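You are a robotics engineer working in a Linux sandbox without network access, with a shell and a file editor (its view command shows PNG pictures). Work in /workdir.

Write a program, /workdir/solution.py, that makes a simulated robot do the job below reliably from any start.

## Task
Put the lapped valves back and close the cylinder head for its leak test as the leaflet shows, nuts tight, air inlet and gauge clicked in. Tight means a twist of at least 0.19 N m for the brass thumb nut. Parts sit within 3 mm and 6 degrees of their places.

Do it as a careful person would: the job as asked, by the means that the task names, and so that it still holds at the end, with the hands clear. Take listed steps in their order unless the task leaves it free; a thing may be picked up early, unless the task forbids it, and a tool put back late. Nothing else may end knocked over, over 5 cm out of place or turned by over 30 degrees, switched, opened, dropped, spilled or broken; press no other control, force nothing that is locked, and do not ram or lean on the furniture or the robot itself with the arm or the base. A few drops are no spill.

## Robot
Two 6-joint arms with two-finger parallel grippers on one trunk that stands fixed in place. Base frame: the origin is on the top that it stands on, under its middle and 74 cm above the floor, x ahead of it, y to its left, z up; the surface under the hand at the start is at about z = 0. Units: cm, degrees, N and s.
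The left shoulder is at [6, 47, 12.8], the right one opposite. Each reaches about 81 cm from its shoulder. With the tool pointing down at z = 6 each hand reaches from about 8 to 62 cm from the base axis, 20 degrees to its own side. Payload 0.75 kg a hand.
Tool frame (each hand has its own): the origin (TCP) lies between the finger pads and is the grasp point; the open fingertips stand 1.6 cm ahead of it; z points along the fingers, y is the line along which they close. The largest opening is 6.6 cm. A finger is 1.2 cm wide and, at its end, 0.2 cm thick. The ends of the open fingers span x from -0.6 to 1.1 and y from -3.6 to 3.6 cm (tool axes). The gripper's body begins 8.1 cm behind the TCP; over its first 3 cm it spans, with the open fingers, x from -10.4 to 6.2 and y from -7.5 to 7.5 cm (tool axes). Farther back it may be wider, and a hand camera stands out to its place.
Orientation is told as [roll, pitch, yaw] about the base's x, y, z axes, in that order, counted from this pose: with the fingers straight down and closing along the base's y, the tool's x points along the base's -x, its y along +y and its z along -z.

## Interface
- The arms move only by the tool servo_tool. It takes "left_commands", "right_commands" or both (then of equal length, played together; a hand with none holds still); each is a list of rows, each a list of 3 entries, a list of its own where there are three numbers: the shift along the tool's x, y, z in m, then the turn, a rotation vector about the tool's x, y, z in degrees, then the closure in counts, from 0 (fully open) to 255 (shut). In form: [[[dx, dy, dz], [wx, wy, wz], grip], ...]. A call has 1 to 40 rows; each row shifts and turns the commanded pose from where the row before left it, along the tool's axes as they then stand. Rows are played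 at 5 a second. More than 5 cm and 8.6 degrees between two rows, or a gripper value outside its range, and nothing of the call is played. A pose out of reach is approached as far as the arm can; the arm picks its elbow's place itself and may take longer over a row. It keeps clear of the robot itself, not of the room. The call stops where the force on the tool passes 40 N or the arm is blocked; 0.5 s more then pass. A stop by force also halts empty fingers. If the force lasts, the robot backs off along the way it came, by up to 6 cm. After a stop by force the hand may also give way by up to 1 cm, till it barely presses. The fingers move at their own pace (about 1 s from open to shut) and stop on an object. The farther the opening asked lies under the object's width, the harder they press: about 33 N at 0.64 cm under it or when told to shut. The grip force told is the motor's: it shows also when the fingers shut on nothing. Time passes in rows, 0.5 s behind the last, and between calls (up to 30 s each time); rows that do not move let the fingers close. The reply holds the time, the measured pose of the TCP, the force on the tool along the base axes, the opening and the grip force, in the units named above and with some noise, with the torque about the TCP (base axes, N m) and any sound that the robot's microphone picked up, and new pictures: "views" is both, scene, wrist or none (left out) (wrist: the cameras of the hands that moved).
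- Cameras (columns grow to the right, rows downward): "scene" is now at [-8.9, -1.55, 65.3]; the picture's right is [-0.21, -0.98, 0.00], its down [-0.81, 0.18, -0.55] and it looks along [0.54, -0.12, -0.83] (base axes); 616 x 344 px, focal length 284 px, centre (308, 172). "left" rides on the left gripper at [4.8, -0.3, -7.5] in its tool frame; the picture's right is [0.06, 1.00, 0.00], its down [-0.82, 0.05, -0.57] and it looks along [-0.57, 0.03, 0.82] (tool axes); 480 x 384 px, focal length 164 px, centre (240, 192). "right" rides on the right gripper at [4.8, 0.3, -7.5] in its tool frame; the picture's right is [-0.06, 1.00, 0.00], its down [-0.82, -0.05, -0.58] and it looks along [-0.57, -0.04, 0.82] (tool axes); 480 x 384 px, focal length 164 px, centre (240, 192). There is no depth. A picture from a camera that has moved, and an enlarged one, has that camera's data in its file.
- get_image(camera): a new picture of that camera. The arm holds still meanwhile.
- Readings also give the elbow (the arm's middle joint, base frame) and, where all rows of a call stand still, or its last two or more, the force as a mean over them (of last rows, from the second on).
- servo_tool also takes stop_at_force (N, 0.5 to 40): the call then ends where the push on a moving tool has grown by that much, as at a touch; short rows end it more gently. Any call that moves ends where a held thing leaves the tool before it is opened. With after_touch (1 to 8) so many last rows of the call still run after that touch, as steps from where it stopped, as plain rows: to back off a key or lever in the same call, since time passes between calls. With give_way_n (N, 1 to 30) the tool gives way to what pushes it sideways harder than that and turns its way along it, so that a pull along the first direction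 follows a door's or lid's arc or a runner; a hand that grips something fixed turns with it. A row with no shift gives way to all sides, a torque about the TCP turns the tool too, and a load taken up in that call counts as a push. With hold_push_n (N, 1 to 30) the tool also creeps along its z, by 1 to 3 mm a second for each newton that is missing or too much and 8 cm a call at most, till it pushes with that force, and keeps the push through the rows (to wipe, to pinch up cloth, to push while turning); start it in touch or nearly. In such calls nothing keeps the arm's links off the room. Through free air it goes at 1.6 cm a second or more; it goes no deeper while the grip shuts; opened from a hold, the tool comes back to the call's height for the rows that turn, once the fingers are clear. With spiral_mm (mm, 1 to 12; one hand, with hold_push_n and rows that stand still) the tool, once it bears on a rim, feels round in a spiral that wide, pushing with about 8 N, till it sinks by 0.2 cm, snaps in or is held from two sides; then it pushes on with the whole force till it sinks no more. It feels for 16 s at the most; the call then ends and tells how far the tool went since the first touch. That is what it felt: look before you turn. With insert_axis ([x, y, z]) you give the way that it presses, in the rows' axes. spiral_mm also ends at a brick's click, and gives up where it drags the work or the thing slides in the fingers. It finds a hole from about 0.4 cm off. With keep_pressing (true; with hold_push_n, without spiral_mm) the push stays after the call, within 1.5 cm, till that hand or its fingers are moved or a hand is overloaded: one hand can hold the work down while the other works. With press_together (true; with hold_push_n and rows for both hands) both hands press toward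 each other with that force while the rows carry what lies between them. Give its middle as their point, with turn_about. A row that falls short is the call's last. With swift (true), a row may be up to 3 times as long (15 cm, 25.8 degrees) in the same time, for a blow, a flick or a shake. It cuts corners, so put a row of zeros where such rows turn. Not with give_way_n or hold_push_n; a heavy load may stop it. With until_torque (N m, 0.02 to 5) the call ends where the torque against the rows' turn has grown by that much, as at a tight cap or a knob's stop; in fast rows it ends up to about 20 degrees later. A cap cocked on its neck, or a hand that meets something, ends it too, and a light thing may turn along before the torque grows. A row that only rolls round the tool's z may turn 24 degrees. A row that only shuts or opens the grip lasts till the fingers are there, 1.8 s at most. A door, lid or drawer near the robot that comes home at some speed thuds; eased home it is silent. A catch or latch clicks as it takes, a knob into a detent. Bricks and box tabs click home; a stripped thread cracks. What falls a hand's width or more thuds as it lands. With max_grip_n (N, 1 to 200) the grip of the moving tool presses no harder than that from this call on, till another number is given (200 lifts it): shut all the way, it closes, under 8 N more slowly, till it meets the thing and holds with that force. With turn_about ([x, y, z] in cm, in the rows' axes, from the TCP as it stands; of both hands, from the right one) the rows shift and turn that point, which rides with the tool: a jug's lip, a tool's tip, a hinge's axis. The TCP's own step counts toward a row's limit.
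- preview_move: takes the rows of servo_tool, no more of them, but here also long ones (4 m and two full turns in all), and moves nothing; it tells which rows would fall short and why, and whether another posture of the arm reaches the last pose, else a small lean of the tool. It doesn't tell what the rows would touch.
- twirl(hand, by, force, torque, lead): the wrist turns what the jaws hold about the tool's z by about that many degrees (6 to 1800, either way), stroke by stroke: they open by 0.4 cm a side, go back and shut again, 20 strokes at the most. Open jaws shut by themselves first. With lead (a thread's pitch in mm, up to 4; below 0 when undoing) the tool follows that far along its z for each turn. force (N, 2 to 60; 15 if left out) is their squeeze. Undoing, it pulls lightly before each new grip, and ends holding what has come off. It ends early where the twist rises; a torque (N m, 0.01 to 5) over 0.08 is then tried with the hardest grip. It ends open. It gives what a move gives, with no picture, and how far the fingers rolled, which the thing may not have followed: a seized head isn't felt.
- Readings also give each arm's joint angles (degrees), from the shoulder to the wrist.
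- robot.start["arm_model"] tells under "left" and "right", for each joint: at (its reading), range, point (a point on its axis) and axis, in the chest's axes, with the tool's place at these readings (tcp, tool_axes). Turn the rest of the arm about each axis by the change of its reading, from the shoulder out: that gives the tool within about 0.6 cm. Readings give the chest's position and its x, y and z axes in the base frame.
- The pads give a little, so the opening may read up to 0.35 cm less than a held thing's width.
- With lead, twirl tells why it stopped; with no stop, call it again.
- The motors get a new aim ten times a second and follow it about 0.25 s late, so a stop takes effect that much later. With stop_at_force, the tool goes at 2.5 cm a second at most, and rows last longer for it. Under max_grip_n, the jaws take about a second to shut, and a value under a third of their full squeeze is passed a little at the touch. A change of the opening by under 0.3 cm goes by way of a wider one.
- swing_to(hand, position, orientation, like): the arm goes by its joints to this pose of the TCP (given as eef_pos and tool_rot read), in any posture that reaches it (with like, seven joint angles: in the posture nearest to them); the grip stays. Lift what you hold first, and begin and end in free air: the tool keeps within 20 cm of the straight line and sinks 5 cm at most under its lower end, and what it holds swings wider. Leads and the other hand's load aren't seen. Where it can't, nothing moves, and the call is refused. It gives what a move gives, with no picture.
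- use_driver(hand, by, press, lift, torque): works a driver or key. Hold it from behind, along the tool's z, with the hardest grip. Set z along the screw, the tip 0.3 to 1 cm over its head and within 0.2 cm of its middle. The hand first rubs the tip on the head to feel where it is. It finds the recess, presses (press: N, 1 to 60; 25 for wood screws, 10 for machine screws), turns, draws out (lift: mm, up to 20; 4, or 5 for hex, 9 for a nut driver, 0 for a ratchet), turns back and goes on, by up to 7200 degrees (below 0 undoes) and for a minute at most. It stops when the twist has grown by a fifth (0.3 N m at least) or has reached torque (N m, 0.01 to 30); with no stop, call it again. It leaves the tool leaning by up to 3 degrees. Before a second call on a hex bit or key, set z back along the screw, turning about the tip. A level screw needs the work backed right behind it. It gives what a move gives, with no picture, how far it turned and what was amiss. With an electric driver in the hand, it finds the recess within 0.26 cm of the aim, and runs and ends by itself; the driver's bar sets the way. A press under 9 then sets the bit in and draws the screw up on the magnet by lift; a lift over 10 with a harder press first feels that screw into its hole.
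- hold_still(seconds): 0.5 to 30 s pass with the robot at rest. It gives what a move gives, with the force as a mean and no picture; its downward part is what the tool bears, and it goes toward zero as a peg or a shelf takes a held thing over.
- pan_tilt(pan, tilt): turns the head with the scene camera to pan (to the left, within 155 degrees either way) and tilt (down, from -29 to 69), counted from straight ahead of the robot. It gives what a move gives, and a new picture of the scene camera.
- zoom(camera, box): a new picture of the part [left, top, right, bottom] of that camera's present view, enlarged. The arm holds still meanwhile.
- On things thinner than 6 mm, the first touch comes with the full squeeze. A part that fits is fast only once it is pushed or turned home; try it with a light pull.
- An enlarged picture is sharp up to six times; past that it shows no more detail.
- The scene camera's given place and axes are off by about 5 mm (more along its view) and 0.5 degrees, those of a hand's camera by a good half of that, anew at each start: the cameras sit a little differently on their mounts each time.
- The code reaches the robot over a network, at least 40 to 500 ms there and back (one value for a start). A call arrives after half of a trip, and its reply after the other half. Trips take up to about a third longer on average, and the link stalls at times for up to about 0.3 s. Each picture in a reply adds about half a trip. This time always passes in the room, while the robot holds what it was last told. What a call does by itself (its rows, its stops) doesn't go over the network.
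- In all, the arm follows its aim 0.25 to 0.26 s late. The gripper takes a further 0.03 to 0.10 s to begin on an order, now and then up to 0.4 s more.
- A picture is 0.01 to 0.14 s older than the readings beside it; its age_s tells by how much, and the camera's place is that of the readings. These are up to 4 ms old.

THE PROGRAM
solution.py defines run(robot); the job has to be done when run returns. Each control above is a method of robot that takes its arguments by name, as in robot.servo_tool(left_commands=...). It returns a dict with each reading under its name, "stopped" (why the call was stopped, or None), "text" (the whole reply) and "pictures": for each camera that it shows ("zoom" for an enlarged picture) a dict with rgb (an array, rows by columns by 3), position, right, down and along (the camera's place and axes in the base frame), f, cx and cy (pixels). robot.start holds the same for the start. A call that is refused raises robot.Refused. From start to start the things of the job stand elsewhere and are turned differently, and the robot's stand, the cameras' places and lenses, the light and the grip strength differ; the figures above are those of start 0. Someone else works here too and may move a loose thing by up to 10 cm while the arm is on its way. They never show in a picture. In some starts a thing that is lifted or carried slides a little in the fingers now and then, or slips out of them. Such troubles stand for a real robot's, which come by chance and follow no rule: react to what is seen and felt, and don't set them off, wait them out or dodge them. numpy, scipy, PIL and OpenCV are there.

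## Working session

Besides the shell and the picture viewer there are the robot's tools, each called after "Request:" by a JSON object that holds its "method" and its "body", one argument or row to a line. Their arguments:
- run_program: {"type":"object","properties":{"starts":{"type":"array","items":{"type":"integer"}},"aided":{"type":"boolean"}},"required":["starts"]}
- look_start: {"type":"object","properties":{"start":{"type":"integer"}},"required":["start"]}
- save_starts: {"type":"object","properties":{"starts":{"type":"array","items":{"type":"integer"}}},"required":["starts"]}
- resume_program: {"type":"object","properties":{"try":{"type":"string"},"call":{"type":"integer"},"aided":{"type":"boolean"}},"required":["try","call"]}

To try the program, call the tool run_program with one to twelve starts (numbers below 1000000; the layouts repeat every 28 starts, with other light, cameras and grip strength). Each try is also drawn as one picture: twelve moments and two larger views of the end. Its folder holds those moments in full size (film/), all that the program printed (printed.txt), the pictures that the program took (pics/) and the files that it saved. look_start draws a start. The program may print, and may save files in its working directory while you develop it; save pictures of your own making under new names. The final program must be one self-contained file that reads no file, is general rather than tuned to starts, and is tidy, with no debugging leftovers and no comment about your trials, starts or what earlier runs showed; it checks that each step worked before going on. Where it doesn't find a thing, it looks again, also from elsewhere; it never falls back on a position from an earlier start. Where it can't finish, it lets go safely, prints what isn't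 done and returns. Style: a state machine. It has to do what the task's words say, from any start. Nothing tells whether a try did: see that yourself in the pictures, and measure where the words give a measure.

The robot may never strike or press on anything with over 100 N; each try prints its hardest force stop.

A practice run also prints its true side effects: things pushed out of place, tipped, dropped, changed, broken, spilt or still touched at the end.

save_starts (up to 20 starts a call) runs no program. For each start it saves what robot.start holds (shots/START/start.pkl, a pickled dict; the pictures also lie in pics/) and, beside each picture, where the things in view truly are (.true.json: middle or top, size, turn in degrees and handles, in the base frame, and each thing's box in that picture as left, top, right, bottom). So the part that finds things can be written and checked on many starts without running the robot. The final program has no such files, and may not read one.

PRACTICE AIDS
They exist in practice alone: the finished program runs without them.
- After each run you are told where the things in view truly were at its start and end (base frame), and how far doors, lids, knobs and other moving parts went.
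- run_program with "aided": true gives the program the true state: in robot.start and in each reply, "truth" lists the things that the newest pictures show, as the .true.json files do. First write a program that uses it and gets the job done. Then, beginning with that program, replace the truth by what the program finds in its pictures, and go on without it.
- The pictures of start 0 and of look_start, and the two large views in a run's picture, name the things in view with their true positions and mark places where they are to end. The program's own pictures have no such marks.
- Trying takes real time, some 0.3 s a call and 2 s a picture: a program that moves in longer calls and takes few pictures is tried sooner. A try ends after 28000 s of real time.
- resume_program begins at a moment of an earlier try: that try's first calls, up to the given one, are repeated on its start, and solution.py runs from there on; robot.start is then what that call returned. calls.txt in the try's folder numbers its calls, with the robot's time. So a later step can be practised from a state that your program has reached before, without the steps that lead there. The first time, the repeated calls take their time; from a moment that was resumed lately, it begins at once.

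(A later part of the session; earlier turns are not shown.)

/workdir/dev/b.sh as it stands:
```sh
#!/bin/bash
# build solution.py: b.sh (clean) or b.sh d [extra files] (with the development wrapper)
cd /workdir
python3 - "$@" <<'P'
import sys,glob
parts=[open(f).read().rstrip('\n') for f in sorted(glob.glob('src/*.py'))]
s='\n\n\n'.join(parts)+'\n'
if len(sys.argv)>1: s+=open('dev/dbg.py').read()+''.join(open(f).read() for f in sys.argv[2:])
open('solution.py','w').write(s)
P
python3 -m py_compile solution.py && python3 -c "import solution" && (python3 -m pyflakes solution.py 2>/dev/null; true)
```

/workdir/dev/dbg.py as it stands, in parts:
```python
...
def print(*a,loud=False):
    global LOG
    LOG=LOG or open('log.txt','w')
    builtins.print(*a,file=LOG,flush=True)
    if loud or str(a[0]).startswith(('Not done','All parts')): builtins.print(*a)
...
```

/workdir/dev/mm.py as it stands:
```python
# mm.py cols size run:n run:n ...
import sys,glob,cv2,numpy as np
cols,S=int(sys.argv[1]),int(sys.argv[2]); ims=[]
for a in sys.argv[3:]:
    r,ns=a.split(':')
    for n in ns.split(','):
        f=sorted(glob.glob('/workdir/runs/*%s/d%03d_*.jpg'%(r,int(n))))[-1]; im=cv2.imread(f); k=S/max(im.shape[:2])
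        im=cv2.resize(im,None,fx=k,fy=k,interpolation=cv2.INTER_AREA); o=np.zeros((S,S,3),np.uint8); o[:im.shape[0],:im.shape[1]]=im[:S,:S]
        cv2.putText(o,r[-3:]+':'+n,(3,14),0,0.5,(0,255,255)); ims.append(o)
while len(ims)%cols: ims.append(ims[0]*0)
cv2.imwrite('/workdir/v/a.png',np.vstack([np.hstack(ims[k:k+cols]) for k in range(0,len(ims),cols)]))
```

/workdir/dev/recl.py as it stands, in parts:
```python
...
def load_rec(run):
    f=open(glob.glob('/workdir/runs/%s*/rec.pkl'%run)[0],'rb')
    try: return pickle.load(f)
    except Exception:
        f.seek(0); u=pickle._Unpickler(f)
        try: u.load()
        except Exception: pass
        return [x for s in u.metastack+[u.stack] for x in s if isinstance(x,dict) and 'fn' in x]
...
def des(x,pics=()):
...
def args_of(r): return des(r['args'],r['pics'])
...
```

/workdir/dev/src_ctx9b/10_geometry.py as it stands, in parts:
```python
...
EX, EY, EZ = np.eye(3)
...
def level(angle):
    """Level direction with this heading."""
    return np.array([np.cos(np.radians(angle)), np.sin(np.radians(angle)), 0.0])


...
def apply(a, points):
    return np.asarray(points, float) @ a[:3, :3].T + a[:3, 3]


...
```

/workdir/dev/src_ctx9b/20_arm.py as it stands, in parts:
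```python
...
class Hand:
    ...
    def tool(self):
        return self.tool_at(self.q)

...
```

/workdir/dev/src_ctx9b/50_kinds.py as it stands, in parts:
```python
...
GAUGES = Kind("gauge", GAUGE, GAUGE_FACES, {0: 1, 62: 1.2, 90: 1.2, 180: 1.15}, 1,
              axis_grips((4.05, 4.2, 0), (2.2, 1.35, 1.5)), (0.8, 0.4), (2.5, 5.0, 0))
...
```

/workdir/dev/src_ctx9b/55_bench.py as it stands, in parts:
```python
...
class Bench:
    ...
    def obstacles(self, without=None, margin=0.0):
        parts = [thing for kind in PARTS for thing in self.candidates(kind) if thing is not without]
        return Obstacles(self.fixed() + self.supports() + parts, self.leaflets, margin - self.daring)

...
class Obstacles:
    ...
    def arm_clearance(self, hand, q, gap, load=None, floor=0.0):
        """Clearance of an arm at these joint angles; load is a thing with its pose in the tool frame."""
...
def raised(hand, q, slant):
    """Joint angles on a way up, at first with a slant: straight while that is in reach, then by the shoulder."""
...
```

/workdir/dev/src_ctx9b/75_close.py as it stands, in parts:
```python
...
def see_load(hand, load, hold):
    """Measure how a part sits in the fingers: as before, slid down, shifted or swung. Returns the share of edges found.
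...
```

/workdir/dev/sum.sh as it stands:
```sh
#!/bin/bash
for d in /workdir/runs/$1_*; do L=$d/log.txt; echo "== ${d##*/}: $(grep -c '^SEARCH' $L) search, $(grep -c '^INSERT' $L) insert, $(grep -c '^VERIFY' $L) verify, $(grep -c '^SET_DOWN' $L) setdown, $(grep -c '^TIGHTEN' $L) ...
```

View /workdir/runs/044_start231/leaf.png

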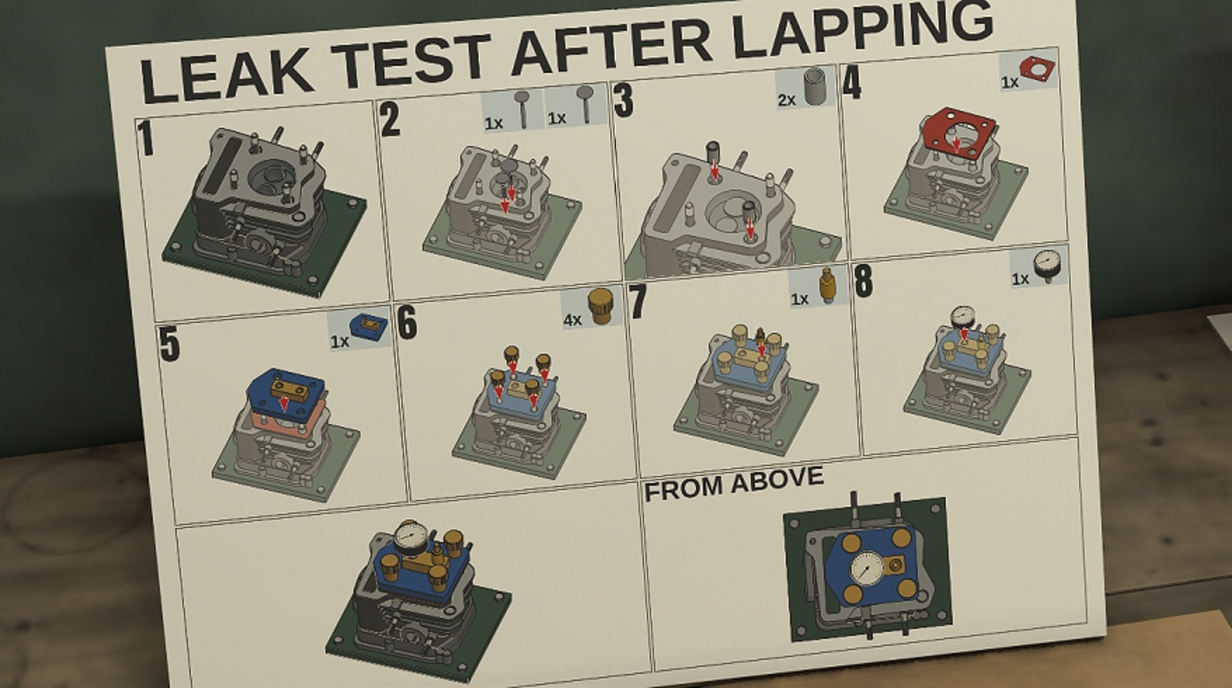

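```bash
cd /workdir; dev/b.sh d && grep -h "text:.*left the tool" runs/03[0-9]_*/log.txt | sed 's/.*stopped in row \([0-9]*\).*"\?'"'"'\] \(\[[^]]*\]\).*/\1 \2/' | tr '\n' ';' | cut -c1-900
```

```text
9 [8.54 -21.54 14.40];11 [27.76 -38.29 16.17];2 [37.14 6.64 4.90];6 [25.42 -18.30 15.75];5 [26.20 -18.52 15.70];7 [26.08 -18.87 15.66];15 [30.85 -11.55 16.46];3 [31.61 -17.75 16.45];8 [43.81 -30.72 11.76];1 [38.32 -24.05 5.53];9 [47.64 -9.32 16.94];2 [37.98 3.06 4.08];1 [25.40 -51.43 6.59];6 [36.09 -12.16 13.96];2 [46.12 1.04 3.78];2 [24.89 14.86 3.75];8 [40.25 -31.39 14.01];8 [43.14 -20.23 13.80];8 [7.21 -26.43 13.88];1 [43.51 -32.37 7.37];9 [11.89 -5.22 19.03];1 [41.68 -16.44 6.03];2 [23.95 -20.33 15.86];13 [24.17 -16.10 15.37];2 [20.58 -3.15 4.87];10 [21.53 0.21 14.88];5 [36.22 -12.52 12.83];10 [16.20 -16.05 15.06];9 [20.34 -15.09 15.61];1 [43.00 -38.46 7.19];12 [32.54 0.17 15.33];
```

Request:
{"method": "run_program", "body": {
  "starts": [232,233,234,235,236,237,238,239],
  "aided": true
}}

```text
start 232: the program ran to its end; ended at 1284 s after 724 calls; force stops 0; side effects: none; picture: runs/045_start232/film.png
truly, at the start (base frame, cm): large lapped valve middle [23.9, 21.4, 0.7], turned 92.0 degrees; small lapped valve middle [15.5, -8.3, 0.6], turned 6.0 degrees; hollow dowel middle [18.8, 21.5, 1.0], turned 149.0 degrees; hollow dowel middle [19.7, -10.0, 1.0], turned 119.0 degrees; red rubber seal middle [41.4, 12.6, 1.4], turned -70.0 degrees; blue test plate middle [47.2, -2.6, 1.4], turned -97.0 degrees; brass thumb nut middle [42.0, -13.6, 1.6], turned -113.0 degrees; brass thumb nut middle [9.1, -23.9, 1.6], turned 141.0 degrees; brass thumb nut middle [38.9, -7.4, 1.6], turned 56.0 degrees; brass thumb nut middle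 [46.6, -31.7, 1.6], turned 26.0 degrees; yellow air inlet middle [38.7, -14.4, 0.7], turned -92.0 degrees; pressure gauge middle [11.4, 1.6, 2.5], turned 171.0 degrees; valve block middle [24.9, 11.5, 1.6], turned -90.0 degrees; nut board middle [27.3, -29.6, 0.9], turned -90.0 degrees; seal rest middle [41.5, 11.6, 0.6], turned -70.0 degrees; clear stop bulb middle [25.0, 27.0, 3.1], turned -90.0 degrees
truly, at the end (base frame, cm): large lapped valve middle [29.6, -9.9, 6.0], turned -29.0 degrees; hollow dowel middle [25.6, -13.1, 10.5], turned -89.0 degrees; hollow dowel middle [31.6, -6.9, 10.5], turned -79.0 degrees; red rubber seal middle [28.6, -9.0, 10.3], turned -90.0 degrees; blue test plate middle [28.6, -9.1, 11.9], turned -90.0 degrees; brass thumb nut middle [31.6, -6.9, 13.3], turned -122.0 degrees; brass thumb nut middle [25.6, -13.1, 13.3], turned 73.0 degrees; brass thumb nut middle [31.6, -12.8, 13.3], turned 3.0 degrees; brass thumb nut middle [25.6, -6.7, 13.3], turned -75.0 degrees; yellow air inlet middle [28.5, -12.0, 14.4], turned 140.0 degrees; pressure gauge middle [28.5, -8.6, 14.7], turned -129.0 degrees; new blue roller middle [23.3, -52.4, 1.6], turned 180.0 degrees; spacer ring middle [26.5, -63.0, 0.6], turned -90.0 degrees; white roller middle [32.3, -52.4, 1.6], turned 180.0 degrees; pulley nut middle [33.0, -63.0, 0.7], turned -90.0 degrees; new blue roller middle [23.3, -48.0, 1.6], turned 180.0 degrees
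All parts are fitted.

start 233: the program ran to its end; ended at 920 s after 584 calls; force stops 0; side effects: none; picture: runs/045_start233/film.png
truly, at the start (base frame, cm): large lapped valve middle [6.3, -16.0, 0.7], turned 64.0 degrees; small lapped valve middle [10.2, -2.4, 0.6], turned 135.0 degrees; hollow dowel middle [12.1, 7.0, 1.0], turned 26.0 degrees; red rubber seal middle [41.9, 7.2, 1.4], turned -77.0 degrees; blue test plate middle [45.3, -34.4, 1.4], turned -166.0 degrees; brass thumb nut middle [12.2, -31.3, 1.6], turned 74.0 degrees; brass thumb nut middle [25.1, -51.1, 2.2], turned -178.0 degrees; brass thumb nut middle [50.5, -42.8, 1.6], turned 80.0 degrees; brass thumb nut middle [27.8, -33.0, 2.4], turned 180.0 degrees; yellow air inlet middle [17.7, -39.3, 2.2], turned 140.0 degrees; pressure gauge middle [41.4, -5.6, 2.5], turned 121.0 degrees; long reflector middle [36.5, 39.4, 1.0], turned -90.0 degrees; orange indicator bulb middle [30.5, 27.0, 2.9], turned -90.0 degrees; black lamp surround middle [46.5, 46.0, 0.7], turned -90.0 degrees; clear stop bulb middle [25.0, 27.0, 3.1], turned -90.0 degrees; nut board middle [29.5, -34.0, 0.9], turned -94.0 degrees
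truly, at the end (base frame, cm): red rubber seal middle [28.6, -14.0, 10.3], turned -90.0 degrees; blue test plate middle [28.6, -14.0, 11.9], turned -90.0 degrees; brass thumb nut middle [25.6, -11.7, 13.3], turned 5.0 degrees; brass thumb nut middle [31.6, -11.9, 13.3], turned -154.0 degrees; brass thumb nut middle [31.6, -17.8, 13.3], turned -157.0 degrees; brass thumb nut middle [25.6, -18.1, 13.3], turned 157.0 degrees; yellow air inlet middle [28.6, -16.9, 14.4], turned 139.0 degrees; pressure gauge middle [28.6, -13.5, 14.7], turned 49.0 degrees; white roller middle [28.2, -59.6, 1.6], turned 174.0 degrees; new blue roller middle [19.3, -58.7, 1.6], turned 174.0 degrees; white roller middle [28.7, -55.3, 1.6], turned 174.0 degrees; new blue roller middle [19.7, -54.3, 1.6], turned 174.0 degrees; spacer ring middle [26.5, -68.0, 0.6], turned -90.0 degrees; white roller middle [29.1, -50.9, 1.6], turned 174.0 degrees; roller board middle [28.6, -55.3, 0.5], turned -96.0 degrees; new blue roller middle [20.2, -50.0, 1.6], turned 174.0 degrees
All parts are fitted.

start 234: the program ran to its end; ended at 1157 s after 652 calls; force stops 1, the hardest at 40 N; side effects: none; picture: runs/045_start234/film.png
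truly, at the start (base frame, cm): large lapped valve middle [11.5, 0.3, 0.7], turned 89.0 degrees; small lapped valve middle [30.7, -25.4, 0.6], turned -68.0 degrees; hollow dowel middle [46.5, -8.1, 1.0], turned 127.0 degrees; hollow dowel middle [40.9, -21.9, 1.0], turned -126.0 degrees; red rubber seal middle [42.7, 9.6, 1.4], turned -64.0 degrees; blue test plate middle [44.7, -30.8, 1.4], turned 177.0 degrees; brass thumb nut middle [15.8, -9.9, 1.6], turned 48.0 degrees; brass thumb nut middle [37.5, -39.5, 1.6], turned 73.0 degrees; brass thumb nut middle [46.8, -13.8, 1.6], turned 126.0 degrees; brass thumb nut middle [9.7, -20.5, 1.6], turned 167.0 degrees; yellow air inlet middle [20.6, -36.9, 3.0], turned -137.0 degrees; pressure gauge middle [36.7, -13.2, 2.5], turned 55.0 degrees; black lamp surround middle [46.5, 46.0, 0.7], turned -90.0 degrees; nut board middle [26.9, -37.1, 0.9], turned -86.0 degrees; long reflector middle [36.5, 39.4, 1.0], turned -90.0 degrees; white roller middle [32.3, -48.6, 1.6], turned -180.0 degrees
truly, at the end (base frame, cm): red rubber seal middle [28.6, -14.0, 10.3], turned -90.0 degrees; blue test plate middle [28.6, -14.1, 11.9], turned -90.0 degrees; brass thumb nut middle [31.6, -17.8, 13.3], turned 92.0 degrees; brass thumb nut middle [25.6, -18.1, 13.3], turned 79.0 degrees; brass thumb nut middle [25.6, -11.7, 13.3], turned 73.0 degrees; brass thumb nut middle [31.6, -11.9, 13.3], turned 97.0 degrees; yellow air inlet middle [28.5, -17.0, 14.4], turned -93.0 degrees; pressure gauge middle [28.5, -13.6, 14.7], turned 5.0 degrees; new blue roller middle [23.3, -57.4, 1.6], turned -180.0 degrees; new blue roller middle [23.3, -53.0, 1.6], turned -180.0 degrees; white roller middle [32.3, -57.4, 1.6], turned -180.0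 degrees; spacer ring middle [26.5, -68.0, 0.6], turned -90.0 degrees; white roller middle [32.3, -53.0, 1.6], turned -180.0 degrees; new blue roller middle [23.3, -48.6, 1.6], turned -180.0 degrees; pulley nut middle [33.0, -68.0, 0.7], turned -90.0 degrees; roller board middle [32.3, -53.0, 0.5], turned -90.0 degrees
All parts are fitted.

start 235: the program ran to its end; ended at 1055 s after 652 calls; force stops 0; side effects: none; picture: runs/045_start235/film.png
truly, at the start (base frame, cm): large lapped valve middle [12.3, 9.4, 0.7], turned 50.0 degrees; small lapped valve middle [12.4, -6.9, 0.6], turned 148.0 degrees; hollow dowel middle [40.6, -7.3, 1.0], turned -90.0 degrees; hollow dowel middle [42.5, -0.9, 1.0], turned 162.0 degrees; red rubber seal middle [38.6, 7.5, 1.4], turned -90.0 degrees; blue test plate middle [41.4, -32.9, 1.4], turned -73.0 degrees; brass thumb nut middle [50.4, -24.7, 1.6], turned 8.0 degrees; brass thumb nut middle [7.4, -29.4, 1.6], turned -22.0 degrees; brass thumb nut middle [52.1, -41.1, 1.6], turned -89.0 degrees; brass thumb nut middle [45.3, -13.6, 1.6], turned 94.0 degrees; yellow air inlet middle [41.3, -15.8, 2.2], turned 15.0 degrees; pressure gauge middle [48.7, -5.3, 2.5], turned -153.0 degrees; valve block middle [21.2, 7.9, 1.6], turned -62.0 degrees; nut board middle [27.3, -34.6, 0.9], turned -90.0 degrees; seal rest middle [38.3, 6.5, 0.6], turned -90.0 degrees; orange indicator bulb middle [30.5, 22.0, 2.9], turned -90.0 degrees
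truly, at the end (base frame, cm): large lapped valve middle [29.7, -14.9, 6.0], turned -151.0 degrees; small lapped valve middle [27.1, -14.9, 6.0], turned -129.0 degrees; hollow dowel middle [25.6, -18.1, 10.5], turned -80.0 degrees; red rubber seal middle [28.5, -14.0, 10.3], turned -90.0 degrees; blue test plate middle [28.6, -14.1, 11.9], turned -90.0 degrees; brass thumb nut middle [25.6, -11.7, 13.3], turned -148.0 degrees; brass thumb nut middle [31.6, -11.9, 13.3], turned -87.0 degrees; brass thumb nut middle [31.6, -17.8, 13.3], turned -145.0 degrees; brass thumb nut middle [25.6, -18.1, 13.3], turned 54.0 degrees; yellow air inlet middle [28.6, -17.0, 14.4], turned 30.0 degrees; pressure gauge middle [28.6, -13.6, 14.7], turned -12.0 degrees; new blue roller middle [23.3, -57.4, 1.6], turned 180.0 degrees; new blue roller middle [23.3, -53.0, 1.6], turned 180.0 degrees; white roller middle [32.3, -57.4, 1.6], turned 180.0 degrees; spacer ring middle [26.5, -68.0, 0.6], turned -90.0 degrees; white roller middle [32.3, -53.0, 1.6], turned 180.0 degrees
All parts are fitted.

start 236: the program ran to its end; ended at 948 s after 614 calls; force stops 0; side effects: none; picture: runs/045_start236/film.png
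truly, at the start (base frame, cm): large lapped valve middle [48.0, -3.3, 0.7], turned 61.0 degrees; small lapped valve middle [42.2, -11.9, 0.6], turned -170.0 degrees; hollow dowel middle [37.7, -12.9, 1.0], turned -120.0 degrees; hollow dowel middle [33.3, -19.5, 1.0], turned -73.0 degrees; red rubber seal middle [40.1, 14.5, 1.4], turned -84.0 degrees; blue test plate middle [43.6, -22.2, 1.4], turned -88.0 degrees; brass thumb nut middle [44.9, -33.2, 1.6], turned -138.0 degrees; brass thumb nut middle [14.5, -23.6, 1.6], turned -123.0 degrees; brass thumb nut middle [9.4, -27.7, 1.6], turned -84.0 degrees; brass thumb nut middle [47.4, 4.4, 1.6], turned 123.0 degrees; pressure gauge middle [37.7, 1.1, 2.5], turned -31.0 degrees; valve block middle [24.9, 11.5, 1.6], turned -90.0 degrees; nut board middle [27.3, -29.6, 0.9], turned -90.0 degrees; seal rest middle [40.0, 13.5, 0.6], turned -84.0 degrees; white roller middle [32.3, -43.6, 1.6], turned 180.0 degrees; clear stop bulb middle [25.0, 27.0, 3.1], turned -90.0 degrees
truly, at the end (base frame, cm): large lapped valve middle [29.7, -9.9, 6.0], turned -178.0 degrees; hollow dowel middle [31.6, -6.9, 10.5], turned -119.0 degrees; red rubber seal middle [28.6, -9.0, 10.3], turned -90.0 degrees; blue test plate middle [28.6, -9.0, 11.9], turned -91.0 degrees; brass thumb nut middle [25.6, -6.7, 13.3], turned -178.0 degrees; brass thumb nut middle [31.6, -6.9, 13.3], turned -175.0 degrees; brass thumb nut middle [25.6, -13.1, 13.3], turned -135.0 degrees; brass thumb nut middle [31.6, -12.8, 13.3], turned 69.0 degrees; yellow air inlet middle [28.5, -11.9, 14.4], turned 68.0 degrees; pressure gauge middle [28.5, -8.5, 14.7], turned 14.0 degrees; spacer ring middle [26.5, -63.0, 0.6], turned -90.0 degrees;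 new blue roller middle [23.3, -52.4, 1.6], turned 180.0 degrees; white roller middle [32.3, -52.4, 1.6], turned 180.0 degrees; pulley nut middle [33.0, -63.0, 0.7], turned -90.0 degrees; new blue roller middle [23.3, -48.0, 1.6], turned 180.0 degrees; white roller middle [32.3, -48.0, 1.6], turned 180.0 degrees
All parts are fitted.

start 237: the program ran to its end; ended at 1217 s after 747 calls; force stops 0; side effects: none; picture: runs/045_start237/film.png
truly, at the start (base frame, cm): large lapped valve middle [34.7, 1.5, 1.6], turned 51.0 degrees; small lapped valve middle [7.1, 6.9, 0.6], turned 156.0 degrees; hollow dowel middle [38.6, -5.7, 1.0], turned -145.0 degrees; hollow dowel middle [51.1, 2.7, 1.0], turned 113.0 degrees; red rubber seal middle [38.9, 15.4, 1.4], turned -105.0 degrees; blue test plate middle [43.0, -32.1, 1.4], turned 90.0 degrees; brass thumb nut middle [24.7, 2.1, 1.6], turned -165.0 degrees; brass thumb nut middle [9.4, -35.4, 1.2], turned 162.0 degrees; brass thumb nut middle [38.2, -23.2, 1.6], turned 136.0 degrees; brass thumb nut middle [16.5, -2.2, 1.6], turned 9.0 degrees; yellow air inlet middle [40.0, -12.9, 2.2], turned 115.0 degrees; pressure gauge middle [49.5, -8.1, 2.5], turned 127.0 degrees; valve block middle [24.8, 11.5, 1.6], turned -90.0 degrees; nut board middle [27.3, -29.6, 0.9], turned -90.0 degrees; seal rest middle [38.4, 14.5, 0.6], turned -105.0 degrees; clear stop bulb middle [25.0, 27.0, 3.1], turned -90.0 degrees
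truly, at the end (base frame, cm): large lapped valve middle [29.7, -9.9, 6.0], turned 173.0 degrees; hollow dowel middle [31.6, -6.9, 10.5], turned -146.0 degrees; hollow dowel middle [25.6, -13.1, 10.5], turned -1.0 degrees; red rubber seal middle [28.5, -9.0, 10.3], turned -90.0 degrees; blue test plate middle [28.5, -9.1, 11.9], turned -90.0 degrees; brass thumb nut middle [25.6, -6.7, 13.3], turned 88.0 degrees; brass thumb nut middle [31.6, -12.8, 13.3], turned -116.0 degrees; brass thumb nut middle [25.6, -13.1, 13.3], turned 128.0 degrees; brass thumb nut middle [31.6, -6.9, 13.3], turned 0.0 degrees; yellow air inlet middle [28.4, -12.0, 14.4], turned 144.0 degrees; pressure gauge middle [28.4, -8.6, 14.7], turned 172.0 degrees; spacer ring middle [26.5, -63.0, 0.6], turned -90.0 degrees; new blue roller middle [23.3, -52.4, 1.6], turned -180.0 degrees; pulley nut middle [33.0, -63.0, 0.7], turned -90.0 degrees; white roller middle [32.3, -52.4, 1.6], turned -180.0 degrees; new blue roller middle [23.3, -48.0, 1.6], turned -180.0 degrees
All parts are fitted.

start 238: the program ran to its end; ended at 1075 s after 706 calls; force stops 0; side effects: none; picture: runs/045_start238/film.png
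truly, at the start (base frame, cm): large lapped valve middle [31.7, 15.7, 0.7], turned 61.0 degrees; small lapped valve middle [13.4, -15.5, 0.6], turned 43.0 degrees; red rubber seal middle [36.7, 5.6, 1.4], turned -75.0 degrees; blue test plate middle [43.8, -9.5, 1.4], turned -122.0 degrees; brass thumb nut middle [43.7, -39.3, 1.6], turned 45.0 degrees; brass thumb nut middle [4.7, -28.9, 1.6], turned 24.0 degrees; brass thumb nut middle [40.1, -22.5, 1.6], turned -11.0 degrees; brass thumb nut middle [46.1, -20.0, 1.6], turned -99.0 degrees; yellow air inlet middle [17.9, -10.3, 0.7], turned -92.0 degrees; pressure gauge middle [43.0, -31.9, 2.5], turned 97.0 degrees; black lamp surround middle [46.5, 46.0, 0.7], turned -90.0 degrees; long reflector middle [36.5, 39.4, 1.0], turned -90.0 degrees; nut board middle [27.3, -34.6, 0.9], turned -90.0 degrees; worn brown roller middle [41.3, -48.6, 1.6], turned -180.0 degrees; white roller middle [32.3, -48.6, 1.6], turned -180.0 degrees; tail lamp leaflet middle [63.6, 46.0, 13.3], turned -90.0 degrees
truly, at the end (base frame, cm): large lapped valve middle [29.6, -14.9, 6.0], turned -15.0 degrees; red rubber seal middle [28.5, -14.0, 10.3], turned -90.0 degrees; blue test plate middle [28.6, -14.0, 11.9], turned -90.0 degrees; brass thumb nut middle [25.6, -18.1, 13.3], turned 52.0 degrees; brass thumb nut middle [31.6, -11.9, 13.3], turned -65.0 degrees; brass thumb nut middle [31.6, -17.8, 13.3], turned 8.0 degrees; brass thumb nut middle [25.6, -11.7, 13.3], turned -137.0 degrees; yellow air inlet middle [28.5, -16.9, 14.4], turned 60.0 degrees; pressure gauge middle [28.5, -13.5, 14.7], turned 51.0 degrees; new blue roller middle [23.3, -57.4, 1.6], turned -180.0 degrees; new blue roller middle [23.3, -53.0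, 1.6], turned -180.0 degrees; white roller middle [32.3, -57.4, 1.6], turned -180.0 degrees; spacer ring middle [26.5, -68.0, 0.6], turned -90.0 degrees; white roller middle [32.3, -53.0, 1.6], turned -180.0 degrees; pulley nut middle [33.0, -68.0, 0.7], turned -90.0 degrees; new blue roller middle [23.3, -48.6, 1.6], turned -180.0 degrees
All parts are fitted.

start 239: the program ran to its end; ended at 1108 s after 786 calls; force stops 0; side effects: none; picture: runs/045_start239/film.png
truly, at the start (base frame, cm): large lapped valve middle [15.1, -4.1, 0.7], turned -66.0 degrees; small lapped valve middle [35.9, -12.0, 1.4], turned 68.0 degrees; hollow dowel middle [13.1, -14.6, 1.0], turned -55.0 degrees; hollow dowel middle [22.0, 12.2, 1.0], turned -135.0 degrees; red rubber seal middle [38.6, 5.0, 1.4], turned -106.0 degrees; blue test plate middle [46.0, -26.7, 1.4], turned 99.0 degrees; brass thumb nut middle [39.6, -44.0, 1.6], turned -132.0 degrees; brass thumb nut middle [41.7, -17.1, 1.6], turned 97.0 degrees; brass thumb nut middle [34.7, -49.6, 1.6], turned -44.0 degrees; brass thumb nut middle [49.0, -41.5, 1.6], turned -18.0 degrees; yellow air inlet middle [41.3, -7.0, 2.2], turned 165.0 degrees; pressure gauge middle [41.0, -34.8, 2.1], turned -42.0 degrees; nut board middle [27.3, -39.6, 0.9], turned -90.0 degrees; long reflector middle [36.5, 34.4, 1.0], turned -90.0 degrees; new blue roller middle [23.3, -53.6, 1.6], turned 180.0 degrees; white roller middle [32.3, -53.6, 1.6], turned 180.0 degrees
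truly, at the end (base frame, cm): hollow dowel middle [31.6, -16.9, 10.5], turned -54.0 degrees; red rubber seal middle [28.5, -19.0, 10.3], turned -90.0 degrees; blue test plate middle [28.6, -19.1, 11.9], turned -90.0 degrees; brass thumb nut middle [25.6, -23.1, 13.3], turned -126.0 degrees; brass thumb nut middle [25.6, -16.7, 13.3], turned 70.0 degrees; brass thumb nut middle [31.6, -16.9, 13.3], turned 22.0 degrees; brass thumb nut middle [31.6, -22.8, 13.3], turned -99.0 degrees; yellow air inlet middle [28.6, -22.0, 14.4], turned 153.0 degrees; pressure gauge middle [28.6, -18.6, 14.7], turned 76.0 degrees; new blue roller middle [23.3, -62.4, 1.6], turned 180.0 degrees; new blue roller middle [23.3, -58.0, 1.6], turned 180.0 degrees; new blue roller middle [23.3, -53.6, 1.6], turned 180.0 degrees; white roller middle [32.3, -62.4, 1.6], turned 180.0 degrees; white roller middle [32.3, -58.0, 1.6], turned 180.0 degrees; white roller middle [32.3, -53.6, 1.6], turned 180.0 degrees; roller board middle [32.3, -58.0, 0.5], turned -90.0 degrees
All parts are fitted.
```

```bash
cd /workdir && dev/sum.sh 045; grep -h -B12 "force" runs/045_start234/log.txt | grep -B12 "text:" | cut -c1-260 | head -30
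```

```text
== 045_start232: 6 search, 16 insert, 12 verify, 2 setdown, 12 tighten, FINISH t=1277 c=722 real=1679
   look2 False [0.00 0.00 0.00] 0.04  true[-3.10 3.00 0.07] d43
== 045_start233: 3 search, 12 insert, 12 verify, 0 setdown, 12 tighten, FINISH t=914 c=582 real=1231
carry: stopped in row 7 (right hand): the held thing left the tool; the commanded pose is now the measured one
== 045_start234: 3 search, 14 insert, 12 verify, 1 setdown, 12 tighten, FINISH t=1149 c=650 real=1483
   look2 False [0.00 0.00 0.00] 0.01  true[0.13 6.02 0.01] d51
carry: stopped in row 4 (right hand): the force on the tool passed its limit at 40 N (the readings are from af
== 045_start235: 4 search, 12 insert, 12 verify, 1 setdown, 12 tighten, FINISH t=1046 c=650 real=1470
   HEARD : thud
== 045_start236: 1 search, 14 insert, 12 verify, 1 setdown, 12 tighten, FINISH t=941 c=612 real=1244
== 045_start237: 1 search, 18 insert, 12 verify, 3 setdown, 12 tighten, FINISH t=1210 c=745 real=1598
== 045_start238: 5 search, 12 insert, 12 verify, 1 setdown, 12 tighten, FINISH t=1069 c=704 real=1460
== 045_start239: 5 search, 13 insert, 12 verify, 0 setdown, 15 tighten, FINISH t=1099 c=784 real=1628
screw: stopped in row 6 (right hand): the held thing left the tool; the commanded pose is now the measured one
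carry: stopped in row 8 (right hand): the held thing left the tool; the commanded pose is now the measured one
VERIFY t=1047 c=593 real=1385
   fitted [-0.01 -0.03 -0.02 0.20 -0.04 0.00] 0.59  true[-0.15 0.17 0.10] d72
Fitted: air inlet
CHOOSE t=1047 c=594 real=1386
   plan gauge [36.91 -13.33 2.50] -> gauge right lean -22 z4.0 depth 0.40 cost 2.5
APPROACH t=1047 c=594 real=1387
   look gauge d [0.00 -0.04 0.04] z 2.54 tilt 0 merit 0.61 d73
   look2 True [0.03 -0.00 0.02] 0.55  true[-0.24 0.17 -0.05] d74
GRASP t=1062 c=600 real=1395
   at [-0.16 -0.07 -0.03] [13.70 13.70 -1.40]
   held [0.05 0.02 -0.06] [0.55 0.23 -0.23] 0.60 gap 4.06  true[-0.28 0.17 -0.04] d75
CARRY t=1065 c=603 real=1399
   text: ["right joints allow a turn about the tool's z of: [320.0, -20.0]", 'stops so far: 1, the hardest at 40 N', 'stopped in row 4 (right hand): the force on the tool passed its limit at 40 N (the readings are from after the stop); the commanded pose is no
```

```bash
cd /workdir && grep -A32 "^CARRY t=1065" runs/045_start234/log.txt | cut -c1-420 | head -16; echo ----; grep -B12 -A12 "thud" runs/045_start235/log.txt | cut -c1-150; echo ----; grep -B8 -A14 "^screw: stopped" runs/045_start239/log.txt | cut -c1-150
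```

```text
CARRY t=1065 c=603 real=1399
   text: ["right joints allow a turn about the tool's z of: [320.0, -20.0]", 'stops so far: 1, the hardest at 40 N', 'stopped in row 4 (right hand): the force on the tool passed its limit at 40 N (the readings are from after the stop); the commanded pose is now the measured one'] [38.09 -13.13 7.77] [44.31 42.07 58.14 6.66 101.47 -152.65] [10.70 9.40 0.60]
carry: stopped in row 4 (right hand): the force on the tool passed its limit at 40 N (the readings are from after the stop); the commanded pose is now the measured one
RECOVER t=1067 c=604 real=1401
   line off [0.34 0.17 0.50 -0.26 -0.62 0.62] lag [-0.00 -0.99 0.02 0.08 -0.10 0.00] [0.13 0.69 0.45 0.12 0.23 0.14]
CHOOSE t=1071 c=607 real=1404
SEARCH t=1071 c=607 real=1404
   seen gauge [39.15 -16.91 2.50] t180 0.42 leaf 53.4 d76
CHOOSE t=1074 c=609 real=1409
   plan gauge [39.15 -16.91 2.50] -> bench right lean 135 z4.0 depth 0.40 cost 10.9
APPROACH t=1074 c=609 real=1413
   look gauge d [0.19 -0.10 0.12] z 2.62 tilt 180 merit 0.59 d77
   look2 True [-0.01 0.02 -0.02] 0.53  true[-0.33 0.30 -0.10] d78
GRASP t=1090 c=614 real=1422
   at [0.03 0.06 0.13] [1.10 0.20 4.40]
   held [-0.00 0.02 0.01] [-0.00 0.44 0.00] 0.53 gap 4.02  true[-0.39 0.24 -0.09] d79
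----
   site [0.04 -0.03 0.01 0.02 0.05 0.03] 0.86 n118 d12
INSERT t=154 c=70 real=167
   trim [0.07 0.04 4.71] tilt 0.1 F [3.80 0.40 3.60] 
   sunk [-0.08 -0.02 3.54] tilt 1.9 F [-1.90 -1.20 3.20] 
RELEASE t=158 c=73 real=170
   down 2.1 [-0.04 0.04 2.16] tilt 0.3 F [2.80 0.50 4.70] 
VERIFY t=162 c=76 real=172
   fitted [-0.00 -0.02 -0.03 -0.03 0.06 -0.00] 0.77  true[0.26 0.27 0.02] d13
Fitted: large valve
CHOOSE t=162 c=77 real=173
   plan dowel [42.31 -1.34 0.98] -> dowel 1 right lean 15 z1.6 depth 0.45 cost 1.1
APPROACH t=162 c=77 real=176
   HEARD : thud
   look dowel d [-0.47 0.60 -0.00] z 0.98 tilt 0 merit 0.58 d14
   look2 True [0.00 0.00 0.02] 0.79  true[0.16 0.33 0.00] d15
GRASP t=173 c=83 real=183
   at [-0.09 -0.04 -0.11] [0.50 1.90 3.50]
   held [0.06 0.01 0.03] [-0.04 1.02 -0.01] 0.76 gap 1.06  true[0.24 0.27 0.01] d16
CARRY t=176 c=86 real=186
   held [0.01 0.01 -0.02] [0.45 -0.38 0.11] 0.30 gap 1.06  true[0.22 0.29 -0.11] d17
   site [0.02 0.01 0.01 -0.02 0.02 -0.01] 0.89 n73 d18
INSERT t=182 c=89 real=192
   trim [-0.04 -0.00 3.84] tilt 0.4 F [-1.40 -0.10 5.00] 
   sunk [-0.03 0.02 2.59] tilt 1.6 F [-2.90 -3.60 0.50] 
RELEASE t=185 c=92 real=194
----
   roll 319 q5 159.4 tip [-0.05 0.07 2.29] tw 0.03 gap 2.33 13N [1.70 1.40 -0.40] 
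   roll 320 q5 159.3 tip [-0.06 0.07 2.38] tw 0.04 gap 2.30 10N [1.90 2.70 -0.20] 
   roll 319 q5 159.5 tip [-0.04 0.09 2.45] tw 0.01 gap 2.27 9N [-8.30 -8.70 -0.10] 
   roll 320 q5 159.3 tip [-0.04 0.14 2.33] tw 0.07 gap 2.34 10N [-1.40 -2.80 -3.70] 
   roll 319 q5 159.3 tip [-0.08 -0.05 2.26] tw 0.06 gap 2.29 10N [-7.80 -9.00 0.80] 
   roll 319 q5 158.2 tip [-0.11 -0.06 2.26] tw 0.20 gap 2.30 12N [7.50 10.60 0.10] 
   roll 319 q5 -95.1 tip [0.86 -0.53 2.35] tw 0.01 gap 1.96 0N [0.40 0.50 -0.30] STOP
   text: ["right joints allow a turn about the tool's z of: [270.0, -80.0]", 'stopped in row 6 (right hand): the held thing left the tool; the command
screw: stopped in row 6 (right hand): the held thing left the tool; the commanded pose is now the measured one
RECOVER t=477 c=292 real=459
SCREW t=478 c=293 real=461
   line off [0.01 0.00 0.65 -0.41 -0.04 0.22] lag [-0.03 -0.83 -0.37 0.13 0.19 0.00] [0.12 0.70 0.44 0.17 0.30 0.21]
   line off [0.05 -0.01 0.54 -0.29 -0.18 0.22] lag [-0.03 -0.82 -0.36 0.13 0.19 0.00] [0.12 0.70 0.44 0.17 0.30 0.22]
   roll 318 q5 -44.3 tip [0.50 -1.51 2.30] tw -0.02 gap 1.90 0N [-3.30 -4.20 0.30] STOP
TIGHTEN t=487 c=300 real=470
   line off [0.01 0.28 0.41 -0.39 0.26 0.37] lag [-0.03 -0.81 -0.36 0.13 0.19 0.00] [0.12 0.70 0.44 0.18 0.30 0.22]
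   roll 3 q5 -155.1 tip [0.24 0.13 2.50] tw 0.10 gap 2.25 21N [0.20 -1.00 3.40] 
   roll 3 q5 -151.8 tip [0.26 0.13 2.47] tw 0.16 gap 2.25 21N [2.00 1.80 4.60] 
   roll 3 q5 -148.3 tip [0.27 0.11 2.47] tw 0.18 gap 2.20 21N [1.70 -0.20 4.60] 
   roll 3 q5 -145.0 tip [0.27 0.09 2.46] tw 0.18 gap 2.20 21N [3.10 2.80 7.00] 
   roll 3 q5 -141.9 tip [0.28 0.09 2.45] tw 0.24 gap 2.20 21N [5.10 2.60 8.40] 
   roll 3 q5 -138.8 tip [0.30 0.08 2.44] tw 0.26 gap 2.20 21N [3.80 1.70 6.40] 
      still 0.22
```

```bash
cd /workdir && for s in 232 237; do echo == $s; awk '/^   plan/{p=$0} /^INSERT/{n[p]++; if(n[p]==2) print "repeat:",p}' runs/045_start$s/log.txt | cut -c1-120; done; grep -E "plan|^INSERT|trim|sunk|held|down" runs/045_start237/log.txt | cut -c1-130 | head -70
```

```text
== 232
repeat:    plan dowel [20.59 21.26 0.98] -> dowel 1 right lean 38 z1.6 depth 0.45 cost 2.9
repeat:    plan seal [42.96 12.48 1.35] -> seal left lean 15 z0.1 depth 0.45 cost 3.4
repeat:    plan thumb nut [48.54 -32.46 1.60] -> thumb nut 3 right lean 0 z2.6 depth 0.55 cost 0.2
== 237
repeat:    plan dowel [38.37 -6.89 0.98] -> dowel 2 left lean 30 z1.6 depth 0.45 cost 4.3
repeat:    plan seal [38.73 13.86 1.35] -> seal left lean 15 z0.1 depth 0.45 cost 3.6
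repeat:    plan thumb nut [9.04 -16.45 1.60] -> thumb nut 4 right lean 0 z2.6 depth 0.55 cost 0.0
   plan small valve [7.19 5.72 0.66] -> small valve left lean 60 z6.7 depth 0.70 cost 4.6
   plan small valve [7.19 5.72 0.66] -> small valve left lean 60 z6.7 depth 0.70 cost 4.7
   held [0.02 0.02 -0.05] [0.03 -0.41 0.05] 0.82 gap 1.94  true[0.16 1.19 -0.09] d4
   held [0.01 -0.00 -0.03] [-0.04 0.09 -0.07] 0.76 gap 1.94  true[0.11 1.11 0.01] d5
INSERT t=164 c=70 real=175
   trim [-0.01 -0.04 4.55] tilt 0.3 F [-5.00 7.80 1.10] 
   sunk [-0.05 -0.10 4.04] tilt 0.7 F [1.30 0.30 5.60] 
   sunk [-0.09 -0.02 2.97] tilt 1.6 F [-12.10 13.90 -0.40] 
   down 3.3 [-0.03 -0.04 2.92] tilt 0.4 F [16.90 -19.50 -2.90] 
   plan large valve [34.55 0.29 0.75] -> bench left lean -90 z6.5 depth 0.00 cost 11.6
   held [0.00 -0.00 0.04] [0.51 -5.88 -0.02] 0.79 gap 0.43  true[0.20 1.20 0.06] d10
   held [0.02 0.00 0.01] [0.28 -2.16 -0.15] 0.68 gap 0.43  true[0.13 1.20 -0.07] d11
   down -0.1 [-0.06 -0.30 -0.01] tilt 0.7 F [-3.00 10.30 4.20] 
   plan large valve [12.00 10.18 0.76] -> large valve right lean 68 z6.7 depth 0.80 cost 1.2
   held [-0.13 -0.01 0.00] [-0.34 0.12 -0.81] 0.70 gap 2.35  true[0.07 1.18 -0.04] d14
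   held [-0.01 0.01 0.02] [0.02 0.01 0.05] 0.74 gap 2.35  true[0.18 1.20 0.04] d15
INSERT t=244 c=108 real=247
   trim [0.03 0.05 4.67] tilt 0.3 F [2.50 -0.50 3.00] 
   sunk [-0.02 0.04 3.47] tilt 1.3 F [-0.50 0.40 3.40] 
   down 2.4 [-0.01 0.04 2.46] tilt 0.2 F [2.60 0.20 4.10] 
   plan dowel [50.84 1.15 0.98] -> dowel 1 right lean 30 z1.6 depth 0.45 cost 2.4
   held [0.11 -0.01 0.11] [-0.03 -1.03 -0.02] 0.86 gap 1.09  true[0.15 1.27 -0.08] d20
   held [-0.01 0.00 0.01] [0.01 -0.10 0.00] 0.83 gap 1.09  true[0.21 1.12 -0.05] d21
INSERT t=281 c=127 real=277
   trim [-0.04 0.00 3.56] tilt 0.0 F [0.00 2.00 3.70] 
   sunk [-0.03 0.05 3.20] tilt 0.5 F [-1.10 -2.50 7.40] 
   sunk [-0.04 0.06 2.26] tilt 1.8 F [-2.40 -6.50 0.10] 
   down 1.2 [0.03 0.07 1.04] tilt 0.4 F [6.00 17.20 0.30] 
   plan dowel [38.37 -6.89 0.98] -> dowel 2 left lean 30 z1.6 depth 0.45 cost 4.3
   held [-0.03 0.02 -0.05] [-0.01 0.20 -0.01] 0.94 gap 1.09  true[0.16 1.22 0.04] d26
   held [-0.02 -0.00 0.03] [-0.01 -0.40 -0.01] 0.79 gap 1.09  true[0.10 1.22 0.02] d27
INSERT t=317 c=150 real=303
   trim [-0.03 -0.03 3.64] tilt 0.4 F [14.30 -19.70 3.50] 
   sunk [0.04 -0.01 3.17] tilt 0.1 F [2.00 -0.40 6.70] 
   sunk [0.05 -0.02 3.16] tilt 0.4 F [-5.70 9.40 4.40] 
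   held [-0.01 -0.00 0.01] [-0.04 -0.27 -0.02] 0.83 gap 1.09  true[0.13 1.17 0.06] d29
INSERT t=328 c=162 real=310
   trim [-0.00 -0.04 3.80] tilt 0.4 F [-0.80 0.10 -5.70] 
   sunk [0.06 -0.16 3.29] tilt 0.2 F [-9.90 13.00 -0.50] 
   sunk [0.09 -0.25 3.29] tilt 0.3 F [-9.00 11.60 1.10] 
   held [0.00 0.00 -0.00] [-0.04 -0.20 -0.02] 0.85 gap 1.05  true[0.17 1.20 0.07] d31
INSERT t=337 c=172 real=317
   trim [0.13 0.02 3.58] tilt 0.2 F [12.80 -18.20 2.30] 
   sunk [0.05 0.05 2.90] tilt 0.5 F [-7.60 9.40 -0.30] 
   down 1.2 [0.06 0.10 1.18] tilt 0.1 F [14.60 -19.30 0.50] 
   plan seal [38.73 13.86 1.35] -> seal left lean 15 z0.1 depth 0.45 cost 3.6
   held [0.12 0.02 0.03] [0.15 -0.27 -1.28] 0.88 gap 3.82  true[0.15 1.25 0.16] d36
   held [0.01 0.00 -0.00] [0.01 -0.14 0.03] 0.83 gap 3.82  true[0.20 1.29 0.01] d37
INSERT t=370 c=193 real=338
   trim [-0.05 0.01 3.58] tilt 0.8 F [-2.90 8.50 -5.10] 
   sunk [0.01 -0.10 2.52] tilt 0.2 F [1.20 -4.60 9.40] 
   sunk [0.02 -0.07 2.46] tilt 0.4 F [-7.70 21.10 1.00] 
   held [-0.00 -0.00 0.00] [-0.02 0.14 0.08] 0.82 gap 3.82  true[0.13 1.22 0.05] d39
INSERT t=385 c=210 real=351
   trim [-0.03 -0.01 2.94] tilt 0.4 F [-7.80 21.60 -5.60] 
   sunk [0.04 -0.12 2.53] tilt 0.3 F [-0.40 -3.50 6.60] 
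   sunk [0.06 -0.12 2.51] tilt 0.5 F [-8.00 20.90 0.20] 
   held [0.00 0.00 0.01] [-0.15 0.25 0.00] 0.83 gap 3.82  true[0.15 1.28 -0.03] d41
INSERT t=394 c=220 real=358
   trim [0.10 0.05 3.27] tilt 0.1 F [-4.10 14.80 -1.90] 
   sunk [0.13 -0.18 2.58] tilt 0.1 F [-1.90 5.20 3.40] 
   sunk [0.14 -0.15 2.53] tilt 0.2 F [1.10 -5.80 11.20] 
   held [-0.00 0.00 0.00] [-0.01 0.10 0.00] 0.82 gap 3.82  true[0.15 1.23 -0.01] d43
INSERT t=403 c=231 real=366
   trim [-0.12 0.01 3.67] tilt 0.7 F [0.50 -4.40 -3.60] 
   sunk [-0.09 0.10 2.49] tilt 0.7 F [-4.60 11.30 -0.40] 
   sunk [0.03 0.06 2.01] tilt 1.1 F [-1.60 5.80 -0.50] 
   down 1.2 [0.04 -0.03 1.39] tilt 0.2 F [8.80 -26.80 3.90] 
   plan plate [42.67 -33.50 1.40] -> plate right lean 0 z2.2 depth 0.65 cost 0.3
   held [0.07 -0.00 0.02] [-0.03 0.29 -0.01] 0.90 gap 2.17  true[0.31 1.18 0.15] d48
```

```bash
cd /workdir && python3 dev/mm.py 3 480 045_start234:73,75,76 && cat > dev/u2.py <<'E'
from recl import *
rec=load_rec('045_start234')
r=[r for r in rec if r['fn']=='see_load' and r['n']==75][0]
hand,load,hold=args_of(r); see_load(hand,load,hold)
c=[x for x in rec if x['fn']=='choose' and x['n']<=75][-1]
bench=des(c['args'])[0]; bench.loose=[t for t in bench.loose if t.kind is not GAUGES]
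ob=bench.obstacles(); print('head',bench.head[:3,3],'tool',hand.tool[:3,3],hand.tool[:3,2],'load',apply(hand.tool,load.middle))
back=-hand.tool[:3,2]*[1,1,0]
for slant in [0*EZ,back,3*back]+[k*level(a) for k in (0.7,3) for a in range(0,360,60)]:
    way=raised(hand,hand.q,slant)
    print(slant[:2],np.array([ob.arm_clearance(hand,p,hand.gap,load,-9) for p in way[:9]]))
E
cd dev && python3 u2.py
```

```text
head [ 28.46 -15.39  10.2 ] tool [ 37.63 -13.23   7.11] [-0.36 -0.1  -0.93] load [ 37.48 -13.27   4.44]
[0. 0.] [ 0.17 -0.1  -0.45 -0.37  1.63  2.5   2.5   2.5   2.5 ]
[0.36 0.1 ] [ 0.17 -0.22  0.36  1.08  2.2   2.5   2.5   2.5   2.5 ]
[1.08 0.3 ] [ 0.17 -0.37  0.4   2.    2.5   2.5   2.5   2.5   2.5 ]
[0.7 0. ] [ 0.17 -0.46  0.07  1.96  2.5   2.5   2.5   2.5   2.5 ]
[0.35 0.61] [ 0.17 -0.46  0.06  1.36  1.82  2.5   2.5   2.5   2.5 ]
[-0.35  0.61] [ 0.17 -0.46 -0.22 -0.19  0.3   0.95  1.38  2.5   2.5 ]
[-0.7  0. ] [ 0.17 -0.46 -0.77 -0.84 -1.39 -0.57 -0.17  0.    1.59]
[-0.35 -0.61] [ 0.17 -0.23 -0.22 -0.19  0.02  0.31  0.81  1.85  2.5 ]
[ 0.35 -0.61] [ 0.17 -0.23  0.11  1.28  2.12  2.5   2.5   2.5   2.5 ]
[3. 0.] [ 0.17 -0.39  1.3   2.5   2.5   2.5   2.5   2.5   2.5 ]
[1.5 2.6] [ 0.17 -0.38  0.47  0.64  2.01  2.49  2.5   2.5   2.5 ]
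[-1.5  2.6] [ 0.17 -0.47 -0.98 -1.81 -1.21 -1.1  -0.34  0.26  2.24]
[-3.  0.] [ 0.17 -0.99 -2.45 -3.33 -4.54 -3.74 -1.74 -0.59 -0.29]
[-1.5 -2.6] [ 0.17 -0.59 -0.97 -1.81 -1.43 -1.18 -0.5  -0.42  0.74]
[ 1.5 -2.6] [ 0.17 -0.43  0.3   1.02  1.93  2.4   2.5   2.5   2.5 ]
```

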